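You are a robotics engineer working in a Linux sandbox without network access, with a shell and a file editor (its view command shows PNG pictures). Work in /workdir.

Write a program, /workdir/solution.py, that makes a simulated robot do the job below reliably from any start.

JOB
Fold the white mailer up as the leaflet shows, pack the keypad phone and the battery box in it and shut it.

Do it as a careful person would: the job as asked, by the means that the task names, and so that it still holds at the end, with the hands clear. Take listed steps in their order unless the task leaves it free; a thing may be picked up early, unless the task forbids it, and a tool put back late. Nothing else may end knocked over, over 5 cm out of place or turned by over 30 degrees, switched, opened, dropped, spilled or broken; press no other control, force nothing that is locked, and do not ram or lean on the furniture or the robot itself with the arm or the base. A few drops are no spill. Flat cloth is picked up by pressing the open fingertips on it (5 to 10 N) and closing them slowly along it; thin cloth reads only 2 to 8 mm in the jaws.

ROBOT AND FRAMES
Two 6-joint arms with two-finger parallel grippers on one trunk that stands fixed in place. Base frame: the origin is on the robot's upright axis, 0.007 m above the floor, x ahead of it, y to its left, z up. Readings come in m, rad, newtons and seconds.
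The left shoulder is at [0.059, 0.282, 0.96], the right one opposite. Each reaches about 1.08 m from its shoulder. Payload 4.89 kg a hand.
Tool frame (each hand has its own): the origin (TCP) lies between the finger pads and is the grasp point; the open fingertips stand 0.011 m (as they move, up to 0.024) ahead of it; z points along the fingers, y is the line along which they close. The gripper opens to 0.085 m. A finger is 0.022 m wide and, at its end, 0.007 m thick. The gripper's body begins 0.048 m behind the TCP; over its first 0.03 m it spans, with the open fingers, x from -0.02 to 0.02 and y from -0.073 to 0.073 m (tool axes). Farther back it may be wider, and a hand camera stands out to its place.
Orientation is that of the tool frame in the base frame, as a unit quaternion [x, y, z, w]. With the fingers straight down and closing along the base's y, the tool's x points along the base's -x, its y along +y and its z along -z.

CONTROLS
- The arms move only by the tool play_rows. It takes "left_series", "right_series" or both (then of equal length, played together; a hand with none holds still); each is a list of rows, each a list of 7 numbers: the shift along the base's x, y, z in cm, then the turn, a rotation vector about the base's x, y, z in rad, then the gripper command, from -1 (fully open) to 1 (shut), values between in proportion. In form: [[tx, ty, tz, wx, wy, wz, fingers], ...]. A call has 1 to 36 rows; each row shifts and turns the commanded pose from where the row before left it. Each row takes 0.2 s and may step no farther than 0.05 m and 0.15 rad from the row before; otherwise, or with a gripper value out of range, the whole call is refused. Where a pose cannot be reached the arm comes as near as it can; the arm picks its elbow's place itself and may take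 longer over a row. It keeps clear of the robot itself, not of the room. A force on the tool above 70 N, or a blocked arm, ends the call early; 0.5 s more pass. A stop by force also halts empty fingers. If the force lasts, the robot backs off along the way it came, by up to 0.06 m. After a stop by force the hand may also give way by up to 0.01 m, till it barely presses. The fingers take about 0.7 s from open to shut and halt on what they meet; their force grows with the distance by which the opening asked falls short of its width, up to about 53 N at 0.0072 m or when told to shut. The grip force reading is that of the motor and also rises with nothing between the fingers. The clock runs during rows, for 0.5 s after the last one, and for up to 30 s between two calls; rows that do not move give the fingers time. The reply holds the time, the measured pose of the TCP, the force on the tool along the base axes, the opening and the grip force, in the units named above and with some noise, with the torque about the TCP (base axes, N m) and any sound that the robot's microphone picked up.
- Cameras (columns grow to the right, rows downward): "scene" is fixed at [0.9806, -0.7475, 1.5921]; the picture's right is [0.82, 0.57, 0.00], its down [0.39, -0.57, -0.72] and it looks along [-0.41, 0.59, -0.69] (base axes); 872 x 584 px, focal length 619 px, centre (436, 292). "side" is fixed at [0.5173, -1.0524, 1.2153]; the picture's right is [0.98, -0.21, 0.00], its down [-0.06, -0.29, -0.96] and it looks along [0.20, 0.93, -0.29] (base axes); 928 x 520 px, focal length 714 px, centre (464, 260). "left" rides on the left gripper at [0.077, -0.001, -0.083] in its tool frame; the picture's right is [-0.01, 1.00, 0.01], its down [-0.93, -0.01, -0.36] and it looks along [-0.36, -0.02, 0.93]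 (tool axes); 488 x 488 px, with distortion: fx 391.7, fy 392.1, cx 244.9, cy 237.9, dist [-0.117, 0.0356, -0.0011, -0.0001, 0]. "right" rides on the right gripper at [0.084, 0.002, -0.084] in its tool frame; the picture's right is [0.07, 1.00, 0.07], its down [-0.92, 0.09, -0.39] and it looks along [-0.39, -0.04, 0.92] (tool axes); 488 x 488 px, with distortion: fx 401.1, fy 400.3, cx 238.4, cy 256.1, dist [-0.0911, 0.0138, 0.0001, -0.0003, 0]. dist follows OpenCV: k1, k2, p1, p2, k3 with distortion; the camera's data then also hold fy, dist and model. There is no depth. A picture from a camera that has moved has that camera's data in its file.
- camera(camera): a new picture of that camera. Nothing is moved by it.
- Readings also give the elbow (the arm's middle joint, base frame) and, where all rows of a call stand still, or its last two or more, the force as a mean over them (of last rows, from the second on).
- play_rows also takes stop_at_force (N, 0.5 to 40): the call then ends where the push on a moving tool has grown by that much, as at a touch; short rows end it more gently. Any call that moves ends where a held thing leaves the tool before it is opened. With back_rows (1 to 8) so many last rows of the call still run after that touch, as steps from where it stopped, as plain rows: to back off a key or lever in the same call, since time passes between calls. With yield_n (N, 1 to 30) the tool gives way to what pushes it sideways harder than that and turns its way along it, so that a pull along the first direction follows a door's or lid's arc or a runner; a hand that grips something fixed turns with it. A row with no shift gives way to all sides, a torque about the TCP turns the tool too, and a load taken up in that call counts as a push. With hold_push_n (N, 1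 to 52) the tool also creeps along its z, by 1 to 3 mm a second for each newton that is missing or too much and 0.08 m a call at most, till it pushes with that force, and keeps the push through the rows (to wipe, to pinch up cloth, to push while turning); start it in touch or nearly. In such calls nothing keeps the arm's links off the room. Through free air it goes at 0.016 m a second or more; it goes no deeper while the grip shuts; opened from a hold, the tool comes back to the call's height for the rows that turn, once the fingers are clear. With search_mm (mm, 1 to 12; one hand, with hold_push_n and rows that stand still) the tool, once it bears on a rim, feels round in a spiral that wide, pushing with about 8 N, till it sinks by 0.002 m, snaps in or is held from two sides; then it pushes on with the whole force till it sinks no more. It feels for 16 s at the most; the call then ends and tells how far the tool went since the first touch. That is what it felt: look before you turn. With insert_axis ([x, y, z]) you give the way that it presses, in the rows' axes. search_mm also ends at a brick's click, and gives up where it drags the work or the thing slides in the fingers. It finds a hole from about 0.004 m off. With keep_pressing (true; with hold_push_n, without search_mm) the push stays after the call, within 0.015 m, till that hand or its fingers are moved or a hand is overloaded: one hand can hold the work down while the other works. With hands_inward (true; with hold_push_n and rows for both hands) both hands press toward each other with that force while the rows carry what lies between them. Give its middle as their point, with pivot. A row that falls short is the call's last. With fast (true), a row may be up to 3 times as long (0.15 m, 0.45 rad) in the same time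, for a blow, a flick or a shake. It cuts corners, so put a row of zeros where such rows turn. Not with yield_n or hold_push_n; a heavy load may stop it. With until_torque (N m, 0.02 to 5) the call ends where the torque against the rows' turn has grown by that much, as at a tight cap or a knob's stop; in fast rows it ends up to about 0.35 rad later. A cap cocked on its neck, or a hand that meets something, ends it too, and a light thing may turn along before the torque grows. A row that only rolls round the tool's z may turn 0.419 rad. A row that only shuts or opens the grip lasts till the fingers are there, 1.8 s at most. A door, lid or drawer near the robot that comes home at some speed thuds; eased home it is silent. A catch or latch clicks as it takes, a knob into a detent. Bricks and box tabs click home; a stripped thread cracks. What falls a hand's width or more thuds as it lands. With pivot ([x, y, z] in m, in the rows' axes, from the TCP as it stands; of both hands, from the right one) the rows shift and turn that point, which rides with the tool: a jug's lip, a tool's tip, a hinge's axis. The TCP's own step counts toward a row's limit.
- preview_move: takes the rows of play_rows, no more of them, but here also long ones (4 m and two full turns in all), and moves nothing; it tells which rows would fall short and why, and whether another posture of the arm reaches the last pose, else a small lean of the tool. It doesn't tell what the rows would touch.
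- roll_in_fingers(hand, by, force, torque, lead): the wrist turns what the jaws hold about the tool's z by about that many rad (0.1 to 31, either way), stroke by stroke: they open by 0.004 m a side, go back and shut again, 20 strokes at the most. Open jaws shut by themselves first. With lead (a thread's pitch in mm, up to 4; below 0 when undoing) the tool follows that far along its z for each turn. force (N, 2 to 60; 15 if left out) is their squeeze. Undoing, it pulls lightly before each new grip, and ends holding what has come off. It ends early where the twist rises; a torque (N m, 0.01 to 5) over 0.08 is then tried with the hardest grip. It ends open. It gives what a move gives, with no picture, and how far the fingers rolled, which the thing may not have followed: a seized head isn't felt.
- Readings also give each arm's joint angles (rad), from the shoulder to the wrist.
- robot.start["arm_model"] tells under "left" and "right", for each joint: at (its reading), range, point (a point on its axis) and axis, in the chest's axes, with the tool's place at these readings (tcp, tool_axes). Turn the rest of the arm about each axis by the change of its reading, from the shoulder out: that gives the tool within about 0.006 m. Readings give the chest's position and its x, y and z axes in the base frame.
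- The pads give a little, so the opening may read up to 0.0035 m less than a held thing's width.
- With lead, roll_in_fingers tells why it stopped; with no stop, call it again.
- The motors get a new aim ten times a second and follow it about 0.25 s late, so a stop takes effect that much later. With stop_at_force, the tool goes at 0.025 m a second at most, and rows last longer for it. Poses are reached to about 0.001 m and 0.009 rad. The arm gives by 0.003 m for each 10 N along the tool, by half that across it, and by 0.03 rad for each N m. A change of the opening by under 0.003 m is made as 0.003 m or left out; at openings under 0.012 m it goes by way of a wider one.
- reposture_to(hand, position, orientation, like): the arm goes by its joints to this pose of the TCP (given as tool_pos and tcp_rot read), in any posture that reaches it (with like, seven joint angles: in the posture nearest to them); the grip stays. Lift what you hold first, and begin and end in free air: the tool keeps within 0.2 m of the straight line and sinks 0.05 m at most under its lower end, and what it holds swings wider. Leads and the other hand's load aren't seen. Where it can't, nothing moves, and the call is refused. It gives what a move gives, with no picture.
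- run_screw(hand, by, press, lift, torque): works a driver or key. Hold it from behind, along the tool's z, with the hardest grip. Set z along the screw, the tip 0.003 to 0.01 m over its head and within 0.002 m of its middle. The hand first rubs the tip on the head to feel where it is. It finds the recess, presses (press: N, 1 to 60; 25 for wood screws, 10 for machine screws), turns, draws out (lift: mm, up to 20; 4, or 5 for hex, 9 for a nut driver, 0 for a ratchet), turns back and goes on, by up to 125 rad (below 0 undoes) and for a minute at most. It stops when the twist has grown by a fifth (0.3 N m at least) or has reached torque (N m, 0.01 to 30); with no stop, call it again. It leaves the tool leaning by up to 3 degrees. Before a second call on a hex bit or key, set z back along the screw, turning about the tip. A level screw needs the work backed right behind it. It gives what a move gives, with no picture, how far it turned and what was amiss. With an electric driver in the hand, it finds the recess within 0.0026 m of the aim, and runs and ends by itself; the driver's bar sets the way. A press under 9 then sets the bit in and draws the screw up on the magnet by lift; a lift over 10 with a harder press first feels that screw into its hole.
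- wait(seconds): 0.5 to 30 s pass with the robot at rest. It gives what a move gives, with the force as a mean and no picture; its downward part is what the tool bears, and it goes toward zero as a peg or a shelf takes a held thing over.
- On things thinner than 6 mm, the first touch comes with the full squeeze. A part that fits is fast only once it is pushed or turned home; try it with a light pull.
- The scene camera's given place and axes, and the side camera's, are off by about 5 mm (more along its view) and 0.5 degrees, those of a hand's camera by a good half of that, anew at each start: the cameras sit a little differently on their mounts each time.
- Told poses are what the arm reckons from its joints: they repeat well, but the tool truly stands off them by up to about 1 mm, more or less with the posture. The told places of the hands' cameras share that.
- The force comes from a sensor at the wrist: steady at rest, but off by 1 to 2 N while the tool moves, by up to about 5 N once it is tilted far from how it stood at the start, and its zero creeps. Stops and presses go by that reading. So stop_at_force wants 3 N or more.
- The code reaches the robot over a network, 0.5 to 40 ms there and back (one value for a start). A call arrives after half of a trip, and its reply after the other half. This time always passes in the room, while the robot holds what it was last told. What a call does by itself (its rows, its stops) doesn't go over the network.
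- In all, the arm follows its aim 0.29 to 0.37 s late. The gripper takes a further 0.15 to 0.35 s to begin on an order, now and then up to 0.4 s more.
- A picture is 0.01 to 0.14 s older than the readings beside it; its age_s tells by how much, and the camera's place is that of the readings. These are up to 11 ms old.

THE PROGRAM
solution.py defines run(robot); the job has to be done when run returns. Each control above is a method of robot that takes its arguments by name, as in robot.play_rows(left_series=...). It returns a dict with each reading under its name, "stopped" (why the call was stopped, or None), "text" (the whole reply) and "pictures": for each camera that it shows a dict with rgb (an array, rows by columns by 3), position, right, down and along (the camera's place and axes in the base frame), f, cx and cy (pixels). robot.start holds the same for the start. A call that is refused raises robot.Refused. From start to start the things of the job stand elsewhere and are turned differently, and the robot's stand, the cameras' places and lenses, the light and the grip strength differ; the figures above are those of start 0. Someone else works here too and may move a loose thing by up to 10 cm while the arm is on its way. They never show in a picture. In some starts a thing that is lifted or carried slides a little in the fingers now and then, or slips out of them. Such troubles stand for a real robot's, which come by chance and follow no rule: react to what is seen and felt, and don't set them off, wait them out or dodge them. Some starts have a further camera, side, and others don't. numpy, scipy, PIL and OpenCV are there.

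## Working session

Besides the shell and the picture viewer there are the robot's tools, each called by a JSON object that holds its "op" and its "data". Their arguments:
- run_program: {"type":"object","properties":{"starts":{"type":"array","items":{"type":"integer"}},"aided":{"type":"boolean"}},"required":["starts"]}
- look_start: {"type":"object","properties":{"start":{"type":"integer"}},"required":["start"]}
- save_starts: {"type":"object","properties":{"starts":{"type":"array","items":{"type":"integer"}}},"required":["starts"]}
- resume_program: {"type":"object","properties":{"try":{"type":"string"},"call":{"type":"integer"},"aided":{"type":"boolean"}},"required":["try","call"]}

Start 0 reads:
t: 0.0
left_tool_pos: [0.6191, 0.2829, 1.0416]
left_tcp_rot: [0.0, 1.0, 0.0, 0.001]
left_wrist_force: [0.0, 0.0, 0.0]
left_torque: [0.0, 0.0, 0.0]
left_width: 0.085
left_grasp_force: 0.0
left_joint angles: [0.005, 0.187, 0.0, 1.627, 1.815, 1.571, 0.005]
left_elbow: [0.1388, 0.4129, 1.378]
right_tool_pos: [0.4141, -0.5767, 1.1299]
right_tcp_rot: [0.0, 1.0, -0.001, 0.001]
right_wrist_force: [0.0, 0.0, 0.0]
right_torque: [0.0, 0.0, 0.0]
right_width: 0.085
right_grasp_force: 0.2
right_joint angles: [-0.77, -0.309, 0.0, 1.862, 1.555, 1.571, -0.77]
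right_elbow: [-0.028, -0.3249, 1.365]
chest position: [0.0, 0.0001, 0.9601]
chest axes: [[1.0, -0.0002, 0.0], [0.0002, 1.0, 0.0], [0.0, 0.0, 1.0]]
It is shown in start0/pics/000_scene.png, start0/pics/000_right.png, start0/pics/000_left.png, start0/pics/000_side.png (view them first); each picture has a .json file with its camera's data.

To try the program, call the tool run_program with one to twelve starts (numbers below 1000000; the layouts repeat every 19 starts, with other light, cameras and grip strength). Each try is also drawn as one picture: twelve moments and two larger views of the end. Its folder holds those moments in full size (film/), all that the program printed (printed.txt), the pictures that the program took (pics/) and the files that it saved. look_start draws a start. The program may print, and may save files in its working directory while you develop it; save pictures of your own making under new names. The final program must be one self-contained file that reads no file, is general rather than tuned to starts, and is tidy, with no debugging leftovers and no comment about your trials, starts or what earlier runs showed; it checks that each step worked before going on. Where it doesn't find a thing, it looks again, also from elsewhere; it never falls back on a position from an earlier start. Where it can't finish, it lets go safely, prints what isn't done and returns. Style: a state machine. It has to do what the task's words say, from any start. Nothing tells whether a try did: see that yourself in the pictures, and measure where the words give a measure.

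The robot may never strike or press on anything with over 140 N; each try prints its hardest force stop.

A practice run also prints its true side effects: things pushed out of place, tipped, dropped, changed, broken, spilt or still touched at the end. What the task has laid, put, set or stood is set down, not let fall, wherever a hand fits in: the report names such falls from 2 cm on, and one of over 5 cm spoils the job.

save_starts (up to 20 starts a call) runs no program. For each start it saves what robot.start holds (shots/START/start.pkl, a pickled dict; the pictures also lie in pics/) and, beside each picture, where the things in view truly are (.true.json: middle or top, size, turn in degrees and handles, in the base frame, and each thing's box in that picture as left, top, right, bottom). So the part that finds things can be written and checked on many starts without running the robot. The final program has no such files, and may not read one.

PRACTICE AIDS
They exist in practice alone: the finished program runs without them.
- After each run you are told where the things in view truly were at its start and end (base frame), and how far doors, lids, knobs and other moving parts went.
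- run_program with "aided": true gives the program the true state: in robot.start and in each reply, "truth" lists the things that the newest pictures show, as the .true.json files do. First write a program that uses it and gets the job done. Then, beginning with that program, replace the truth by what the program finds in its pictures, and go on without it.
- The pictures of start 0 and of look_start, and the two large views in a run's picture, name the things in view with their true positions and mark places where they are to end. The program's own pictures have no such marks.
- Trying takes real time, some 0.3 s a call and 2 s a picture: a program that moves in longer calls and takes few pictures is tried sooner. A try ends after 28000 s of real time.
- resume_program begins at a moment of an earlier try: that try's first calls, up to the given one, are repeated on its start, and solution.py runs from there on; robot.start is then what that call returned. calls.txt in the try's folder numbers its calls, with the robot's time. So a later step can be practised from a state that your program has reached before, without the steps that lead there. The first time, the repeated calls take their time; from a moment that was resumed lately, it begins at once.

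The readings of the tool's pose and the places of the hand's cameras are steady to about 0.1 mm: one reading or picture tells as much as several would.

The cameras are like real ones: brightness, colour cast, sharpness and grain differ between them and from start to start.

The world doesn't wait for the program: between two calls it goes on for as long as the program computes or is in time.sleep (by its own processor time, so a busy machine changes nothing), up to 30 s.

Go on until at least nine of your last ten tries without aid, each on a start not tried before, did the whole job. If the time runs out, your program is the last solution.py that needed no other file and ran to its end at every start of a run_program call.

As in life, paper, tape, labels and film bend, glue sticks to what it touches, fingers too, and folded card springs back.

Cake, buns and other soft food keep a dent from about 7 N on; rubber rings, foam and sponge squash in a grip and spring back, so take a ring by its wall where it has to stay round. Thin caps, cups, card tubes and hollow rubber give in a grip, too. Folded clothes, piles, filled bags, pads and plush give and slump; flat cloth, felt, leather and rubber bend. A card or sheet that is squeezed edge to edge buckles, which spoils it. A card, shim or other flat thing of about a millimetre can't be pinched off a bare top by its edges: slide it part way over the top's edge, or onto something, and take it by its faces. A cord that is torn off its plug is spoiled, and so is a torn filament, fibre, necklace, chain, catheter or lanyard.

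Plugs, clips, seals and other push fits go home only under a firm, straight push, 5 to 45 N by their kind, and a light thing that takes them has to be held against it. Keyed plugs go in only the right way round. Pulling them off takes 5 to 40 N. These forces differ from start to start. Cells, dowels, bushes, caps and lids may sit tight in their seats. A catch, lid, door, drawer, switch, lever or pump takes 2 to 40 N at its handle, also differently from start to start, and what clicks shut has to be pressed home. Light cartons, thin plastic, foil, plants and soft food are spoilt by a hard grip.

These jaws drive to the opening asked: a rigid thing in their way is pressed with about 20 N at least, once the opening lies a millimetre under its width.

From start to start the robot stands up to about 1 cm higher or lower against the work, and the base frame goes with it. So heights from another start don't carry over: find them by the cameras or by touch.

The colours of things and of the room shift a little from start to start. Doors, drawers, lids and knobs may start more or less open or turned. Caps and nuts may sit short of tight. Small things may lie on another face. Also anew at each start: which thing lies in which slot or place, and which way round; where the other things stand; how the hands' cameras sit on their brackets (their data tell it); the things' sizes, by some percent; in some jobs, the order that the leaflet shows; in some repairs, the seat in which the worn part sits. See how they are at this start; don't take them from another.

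```bash
cd /workdir; ls -laR . | head -50; cat start0/pics/*.json; nproc; free -g
```

```text
.:
total 16
drwxr-xr-x  4 agent agent 4096 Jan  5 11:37 .
drwxr-xr-x 22 root  root  4096 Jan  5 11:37 ..
drwxr-xr-x  2 agent agent 4096 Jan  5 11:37 pics
drwxr-xr-x  3 agent agent 4096 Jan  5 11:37 start0

./pics:
total 8
drwxr-xr-x 2 agent agent 4096 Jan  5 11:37 .
drwxr-xr-x 4 agent agent 4096 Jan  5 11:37 ..

./start0:
total 12
drwxr-xr-x 3 agent agent 4096 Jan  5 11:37 .
drwxr-xr-x 4 agent agent 4096 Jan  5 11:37 ..
drwxr-xr-x 2 agent agent 4096 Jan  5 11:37 pics

./start0/pics:
total 1936
drwxr-xr-x 2 agent agent   4096 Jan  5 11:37 .
drwxr-xr-x 3 agent agent   4096 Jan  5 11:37 ..
-rw-r--r-- 1 agent agent    279 Jan  1  1970 000_left.json
-rw-r--r-- 1 agent agent 344723 Jan  1  1970 000_left.png
-rw-r--r-- 1 agent agent    280 Jan  1  1970 000_right.json
-rw-r--r-- 1 agent agent 308482 Jan  1  1970 000_right.png
-rw-r--r-- 1 agent agent    198 Jan  1  1970 000_scene.json
-rw-r--r-- 1 agent agent 673270 Jan  1  1970 000_scene.png
-rw-r--r-- 1 agent agent    198 Jan  1  1970 000_side.json
-rw-r--r-- 1 agent agent 621110 Jan  1  1970 000_side.png
{"position": [0.5409, 0.2817, 1.1237], "right": [0.0113, 0.9998, -0.0116], "down": [0.9318, -0.0064, 0.3628], "along": [0.3626, -0.0149, -0.9319], "f": 391.7, "cx": 244.9, "cy": 237.9, "fy": 392.1, "dist": [-0.117, 0.0356, -0.0011, -0.0001, 0], "model": "radial", "age_s": 0.044}{"position": [0.3294, -0.5745, 1.2138], "right": [-0.0684, 0.9953, -0.0697], "down": [0.9161, 0.0903, 0.3908], "along": [0.3952, -0.0371, -0.9178], "f": 401.1, "cx": 238.4, "cy": 256.1, "fy": 400.3, "dist": [-0.0911, 0.0138, 0.0001, -0.0003, 0], "model": "radial", "age_s": 0.049}{"position": [0.9806, -0.7475, 1.5921], "right": [0.8215, 0.5703, 0.0], "down": [0.3945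, -0.5683, -0.7221], "along": [-0.4118, 0.5932, -0.6918], "f": 619.0, "cx": 436.0, "cy": 292.0, "age_s": 0.108}{"position": [0.5173, -1.0524, 1.2153], "right": [0.9773, -0.2117, 0.0], "down": [-0.0618, -0.2853, -0.9564], "along": [0.2025, 0.9348, -0.292], "f": 714.3, "cx": 464.0, "cy": 260.0, "age_s": 0.065}2
               total        used        free      shared  buff/cache   available
Mem:               3           0           3           0           0           3
Swap:              0           0           0
```

View /workdir/start0/pics/000_scene.png

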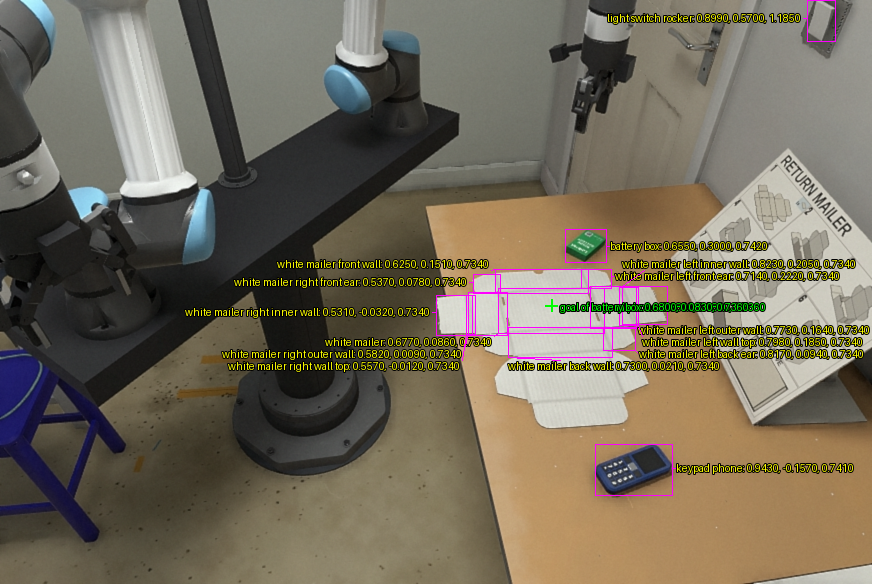

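View /workdir/start0/pics/000_right.png

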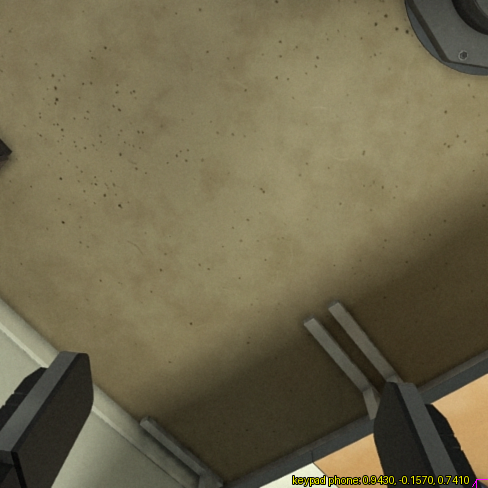

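View /workdir/start0/pics/000_left.png

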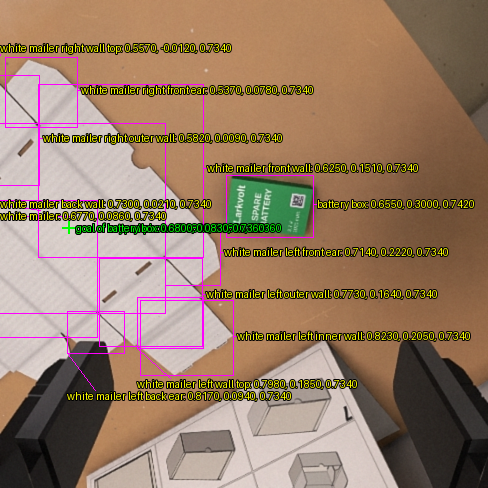

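View /workdir/start0/pics/000_side.png

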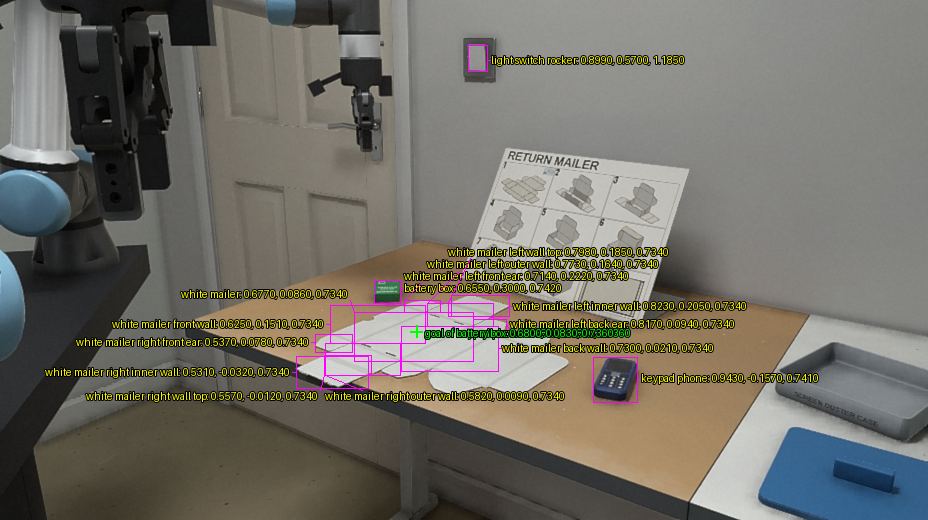

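{"op": "save_starts", "data": {"starts": [0,1,2,3,4,5,6,7,8,9,10,11,12,13,14,15,16,17,18]}}

```text
shots/0: start.pkl, pics/000_scene.true.json, pics/000_right.true.json, pics/000_left.true.json, pics/000_side.true.json
shots/1: start.pkl, pics/000_scene.true.json, pics/000_right.true.json, pics/000_left.true.json, pics/000_side.true.json
shots/2: start.pkl, pics/000_scene.true.json, pics/000_right.true.json, pics/000_left.true.json, pics/000_side.true.json
shots/3: start.pkl, pics/000_scene.true.json, pics/000_right.true.json, pics/000_left.true.json, pics/000_side.true.json
shots/4: start.pkl, pics/000_scene.true.json, pics/000_right.true.json, pics/000_left.true.json, pics/000_side.true.json
shots/5: start.pkl, pics/000_scene.true.json, pics/000_right.true.json, pics/000_left.true.json, pics/000_side.true.json
shots/6: start.pkl, pics/000_scene.true.json, pics/000_right.true.json, pics/000_left.true.json, pics/000_side.true.json
shots/7: start.pkl, pics/000_scene.true.json, pics/000_right.true.json, pics/000_left.true.json, pics/000_side.true.json
shots/8: start.pkl, pics/000_scene.true.json, pics/000_right.true.json, pics/000_left.true.json, pics/000_side.true.json
shots/9: start.pkl, pics/000_scene.true.json, pics/000_right.true.json, pics/000_left.true.json, pics/000_side.true.json
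shots/10: start.pkl, pics/000_scene.true.json, pics/000_right.true.json, pics/000_left.true.json, pics/000_side.true.json
shots/11: start.pkl, pics/000_scene.true.json, pics/000_right.true.json, pics/000_left.true.json, pics/000_side.true.json
shots/12: start.pkl, pics/000_scene.true.json, pics/000_right.true.json, pics/000_left.true.json, pics/000_side.true.json
shots/13: start.pkl, pics/000_scene.true.json, pics/000_right.true.json, pics/000_left.true.json, pics/000_side.true.json
shots/14: start.pkl, pics/000_scene.true.json, pics/000_right.true.json, pics/000_left.true.json, pics/000_side.true.json
shots/15: start.pkl, pics/000_scene.true.json, pics/000_right.true.json, pics/000_left.true.json, pics/000_side.true.json
shots/16: start.pkl, pics/000_scene.true.json, pics/000_right.true.json, pics/000_left.true.json, pics/000_side.true.json
shots/17: start.pkl, pics/000_scene.true.json, pics/000_right.true.json, pics/000_left.true.json, pics/000_side.true.json
shots/18: start.pkl, pics/000_scene.true.json, pics/000_right.true.json, pics/000_left.true.json, pics/000_side.true.json
```

```bash
cd /workdir; ls shots/0 shots/0/pics; cat shots/0/pics/000_scene.true.json; echo; python3 -c "
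import pickle
s=pickle.load(open('shots/0/start.pkl','rb'))
for k,v in s.items():
    if k!='pictures': print(k,':',v)
print({k:list(v.keys()) for k,v in s['pictures'].items()})
"; python3 -V; pip list 2>/dev/null
```

```text
shots/0:
pics
start.pkl

shots/0/pics:
000_left.json
000_left.png
000_left.true.json
000_right.json
000_right.png
000_right.true.json
000_scene.json
000_scene.png
000_scene.true.json
000_side.json
000_side.png
000_side.true.json
{"time_s": 0.0, "things": [{"name": "white mailer", "centre": [0.677, 0.086, 0.734], "size": [0.186, 0.108, 0.003], "yaw": -141.0, "tilt": 0, "foot_top_z": [0.733, 0.736], "box": [498, 288, 604, 333]}, {"name": "keypad phone", "centre": [0.943, -0.157, 0.741], "size": [0.048, 0.115, 0.017], "yaw": -34.0, "tilt": 0, "foot_top_z": [0.733, 0.75], "box": [595, 444, 672, 495]}, {"name": "white mailer inside", "top": [0.68, 0.083, 0.736], "size": [0.142, 0.081], "yaw": -141.0}, {"name": "battery box", "centre": [0.655, 0.3, 0.742], "size": [0.05, 0.081, 0.019], "yaw": 172.0, "tilt": 0, "foot_top_z": [0.733, 0.751], "box": [565, 229, 606, 262]}, {"name": "white mailer left front ear", "centre": [0.714, 0.222, 0.734], "handles": [[0.73, 0.23, 0.734]], "moves": "turns", "axis": [0.63, -0.78, 0.0], "pivot": [0.694, 0.208, 0.734], "now": -0.0, "shut_open": [90.0, 0.0], "box": [581, 269, 611, 288]}, {"name": "white mailer front wall", "centre": [0.625, 0.151, 0.734], "moves": "turns", "axis": [0.78, 0.63, 0.0], "pivot": [0.643, 0.128, 0.734], "now": 0.0, "shut_open": [90.0, 0.0], "box": [495, 269, 588, 293]}, {"name": "white mailer left outer wall", "centre": [0.773, 0.164, 0.734], "moves": "turns", "axis": [0.63, -0.78, 0.0], "pivot": [0.75, 0.145, 0.734], "now": -0.0, "shut_open": [90.0, 0.0], "box": [590, 286, 636, 328]}, {"name": "white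 mailer left wall top", "centre": [0.798, 0.185, 0.734], "moves": "turns", "axis": [0.63, -0.78, 0.0], "pivot": [0.796, 0.182, 0.734], "now": 0.0, "shut_open": [90.0, 0.0], "box": [619, 287, 638, 325]}, {"name": "white mailer left inner wall", "centre": [0.823, 0.205, 0.734], "handles": [[0.84, 0.218, 0.734]], "moves": "turns", "axis": [0.63, -0.78, 0.0], "pivot": [0.801, 0.187, 0.734], "now": 0.0, "shut_open": [90.0, 0.0], "box": [622, 286, 667, 324]}, {"name": "white mailer right front ear", "centre": [0.537, 0.078, 0.734], "handles": [[0.526, 0.064, 0.734]], "moves": "turns", "axis": [-0.63, 0.78, 0.0], "pivot": [0.555, 0.095, 0.734], "now": -0.0, "shut_open": [90.0, 0.0], "box": [473, 274, 500, 293]}, {"name": "white mailer left back ear", "centre": [0.817, 0.094, 0.734], "handles": [[0.829, 0.109, 0.734]], "moves": "turns", "axis": [0.63, -0.78, 0.0], "pivot": [0.8, 0.078, 0.734], "now": 0.0, "shut_open": [90.0, 0.0], "box": [603, 327, 635, 350]}, {"name": "white mailer right outer wall", "centre": [0.582, 0.009, 0.734], "moves": "turns", "axis": [-0.63, 0.78, 0.0], "pivot": [0.605, 0.027, 0.734], "now": -0.0, "shut_open": [90.0, 0.0], "box": [468, 292, 507, 335]}, {"name": "white mailer back wall", "centre": [0.73, 0.021, 0.734], "moves": "turns", "axis": [-0.78, -0.63, 0.0], "pivot": [0.712, 0.044, 0.734], "now": -0.0, "shut_open": [90.0, 0.0], "box": [508, 327, 612, 357]}, {"name": "light switch rocker", "centre": [0.899, 0.57, 1.185], "handles": [[0.9, 0.571, 1.165]], "moves": "turns", "axis": [0.68, -0.73, 0.0], "pivot": [0.9, 0.571, 1.186], "now": 7.0, "shut_open": [-7.0, 7.0], "box": [807, 0, 835, 41]}, {"name": "white mailer right wall top", "centre": [0.557, -0.012, 0.734], "moves": "turns", "axis": [-0.63, 0.78, 0.0], "pivot": [0.559, -0.01, 0.734], "now":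 -0.0, "shut_open": [90.0, 0.0], "box": [466, 295, 475, 334]}, {"name": "white mailer right inner wall", "centre": [0.531, -0.032, 0.734], "handles": [[0.515, -0.046, 0.734]], "moves": "turns", "axis": [-0.63, 0.78, 0.0], "pivot": [0.554, -0.014, 0.734], "now": -0.0, "shut_open": [90.0, 0.0], "box": [436, 295, 472, 335]}]}
stopped : None
text : t: 0.0
left_tool_pos: [0.6191, 0.2829, 1.0416]
left_tcp_rot: [0.0, 1.0, 0.0, 0.001]
left_wrist_force: [0.0, 0.0, 0.0]
left_torque: [0.0, 0.0, 0.0]
left_width: 0.085
left_grasp_force: 0.0
left_joint angles: [0.005, 0.187, 0.0, 1.627, 1.815, 1.571, 0.005]
left_elbow: [0.1388, 0.4129, 1.378]
right_tool_pos: [0.4141, -0.5767, 1.1299]
right_tcp_rot: [0.0, 1.0, -0.001, 0.001]
right_wrist_force: [0.0, 0.0, 0.0]
right_torque: [0.0, 0.0, 0.0]
right_width: 0.085
right_grasp_force: 0.2
right_joint angles: [-0.77, -0.309, 0.0, 1.862, 1.555, 1.571, -0.77]
right_elbow: [-0.028, -0.3249, 1.365]
chest position: [0.0, 0.0001, 0.9601]
chest axes: [[1.0, -0.0002, 0.0], [0.0002, 1.0, 0.0], [0.0, 0.0, 1.0]]
t : 0.0
left_tool_pos : [0.6191, 0.2829, 1.0416]
left_tcp_rot : [0.0, 1.0, 0.0, 0.001]
left_wrist_force : [0.0, 0.0, 0.0]
left_torque : [0.0, 0.0, 0.0]
left_width : 0.085
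left_grasp_force : 0.0
left_joint angles : [0.005, 0.187, 0.0, 1.627, 1.815, 1.571, 0.005]
left_elbow : [0.1388, 0.4129, 1.378]
right_tool_pos : [0.4141, -0.5767, 1.1299]
right_tcp_rot : [0.0, 1.0, -0.001, 0.001]
right_wrist_force : [0.0, 0.0, 0.0]
right_torque : [0.0, 0.0, 0.0]
right_width : 0.085
right_grasp_force : 0.2
right_joint angles : [-0.77, -0.309, 0.0, 1.862, 1.555, 1.571, -0.77]
right_elbow : [-0.028, -0.3249, 1.365]
chest position : [0.0, 0.0001, 0.9601]
chest axes : [[1.0, -0.0002, 0.0], [0.0002, 1.0, 0.0], [0.0, 0.0, 1.0]]
arm_model : {'left': {'at': [0.00524, 0.18727, 0.0, 1.62612, 1.81462, 1.57062, 0.00506], 'range': [[-2.96706, 2.96706], [-1.65806, 1.95477], [0.0, 0.0], [0.03491, 2.86234], [-1.15192, 4.76475], [-2.96706, 2.96706], [-3.05433, 3.05433]], 'point': [[0.06, 0.42, 0.0], [0.0593, 0.282, 0.0], [0.0593, 0.282, 0.0], [0.1391, 0.4126, 0.4176], [0.5196, 0.4106, 0.3234], [0.519, 0.2836, 0.3234], [0.6191, 0.2831, 0.2235]], 'axis': [[0.0, 0.0, -1.0], [0.0052, 1.0, 0.0], [0.0, 0.0, 0.0], [0.0052, 1.0, 0.0], [-0.0052, -1.0, 0.0], [1.0, -0.0052, 0.0012], [-0.0012, 0.0001, 1.0]], 'slides': [False, False, False, False, False, False, False], 'tcp': [0.6193, 0.2831, 0.0815], 'tool_axes': [[-1.0, 0.0001, -0.0012], [0.0001, 1.0, -0.0001], [0.0012, -0.0001, -1.0]]}, 'right': {'at': [-0.76952, -0.30875, 0.0, 1.86209, 1.55509, 1.57115, -0.76986], 'range': [[-2.96706, 2.96706], [-1.65806, 1.95477], [0.0, 0.0], [0.03491, 2.86234], [-1.15192, 4.76475], [-2.96706, 2.96706], [-3.05433, 3.05433]], 'point': [[0.06, -0.42, 0.0], [0.156, -0.3209, 0.0], [0.156, -0.3209, 0.0], [-0.0279, -0.3251, 0.4049], [0.2536, -0.5978, 0.4117], [0.342, -0.5066, 0.4117], [0.4139, -0.5763, 0.3119]], 'axis': [[0.0, 0.0, 1.0], [0.6958, 0.7183, 0.0], [0.0, 0.0, 0.0], [0.6958, 0.7183, 0.0], [-0.6958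, -0.7183, 0.0], [-0.7183, 0.6958, -0.0017], [0.001, -0.0014, -1.0]], 'slides': [False, False, False, False, False, False, False], 'tcp': [0.414, -0.5765, 0.1699], 'tool_axes': [[-1.0, -0.0004, -0.001], [-0.0004, 1.0, -0.0014], [0.001, -0.0014, -1.0]]}}
{'scene': ['position', 'right', 'down', 'along', 'f', 'cx', 'cy', 'age_s', 'rgb'], 'right': ['position', 'right', 'down', 'along', 'f', 'cx', 'cy', 'fy', 'dist', 'model', 'age_s', 'rgb'], 'left': ['position', 'right', 'down', 'along', 'f', 'cx', 'cy', 'fy', 'dist', 'model', 'age_s', 'rgb'], 'side': ['position', 'right', 'down', 'along', 'f', 'cx', 'cy', 'age_s', 'rgb']}
Python 3.13.15
```

```bash
cd /workdir; mkdir -p v; python3 -c "
from PIL import Image
for n,rng in enumerate([range(0,6),range(6,12),range(12,19)]):
    W=Image.new('RGB',(872*2,584*(4 if n==2 else 3)))
    for j,i in enumerate(rng):
        im=Image.open(f'shots/{i}/pics/000_scene.png'); print(i,im.size)
        W.paste(im,((j%2)*872,(j//2)*584))
    W.save(f'v/m{n}.png')
"
```

```text
0 (872, 584)
1 (872, 584)
2 (872, 584)
3 (872, 584)
4 (872, 584)
5 (872, 584)
6 (872, 584)
7 (872, 584)
8 (872, 584)
9 (872, 584)
10 (872, 584)
11 (872, 584)
12 (872, 584)
13 (872, 584)
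14 (872, 584)
15 (872, 584)
16 (872, 584)
17 (872, 584)
18 (872, 584)
```

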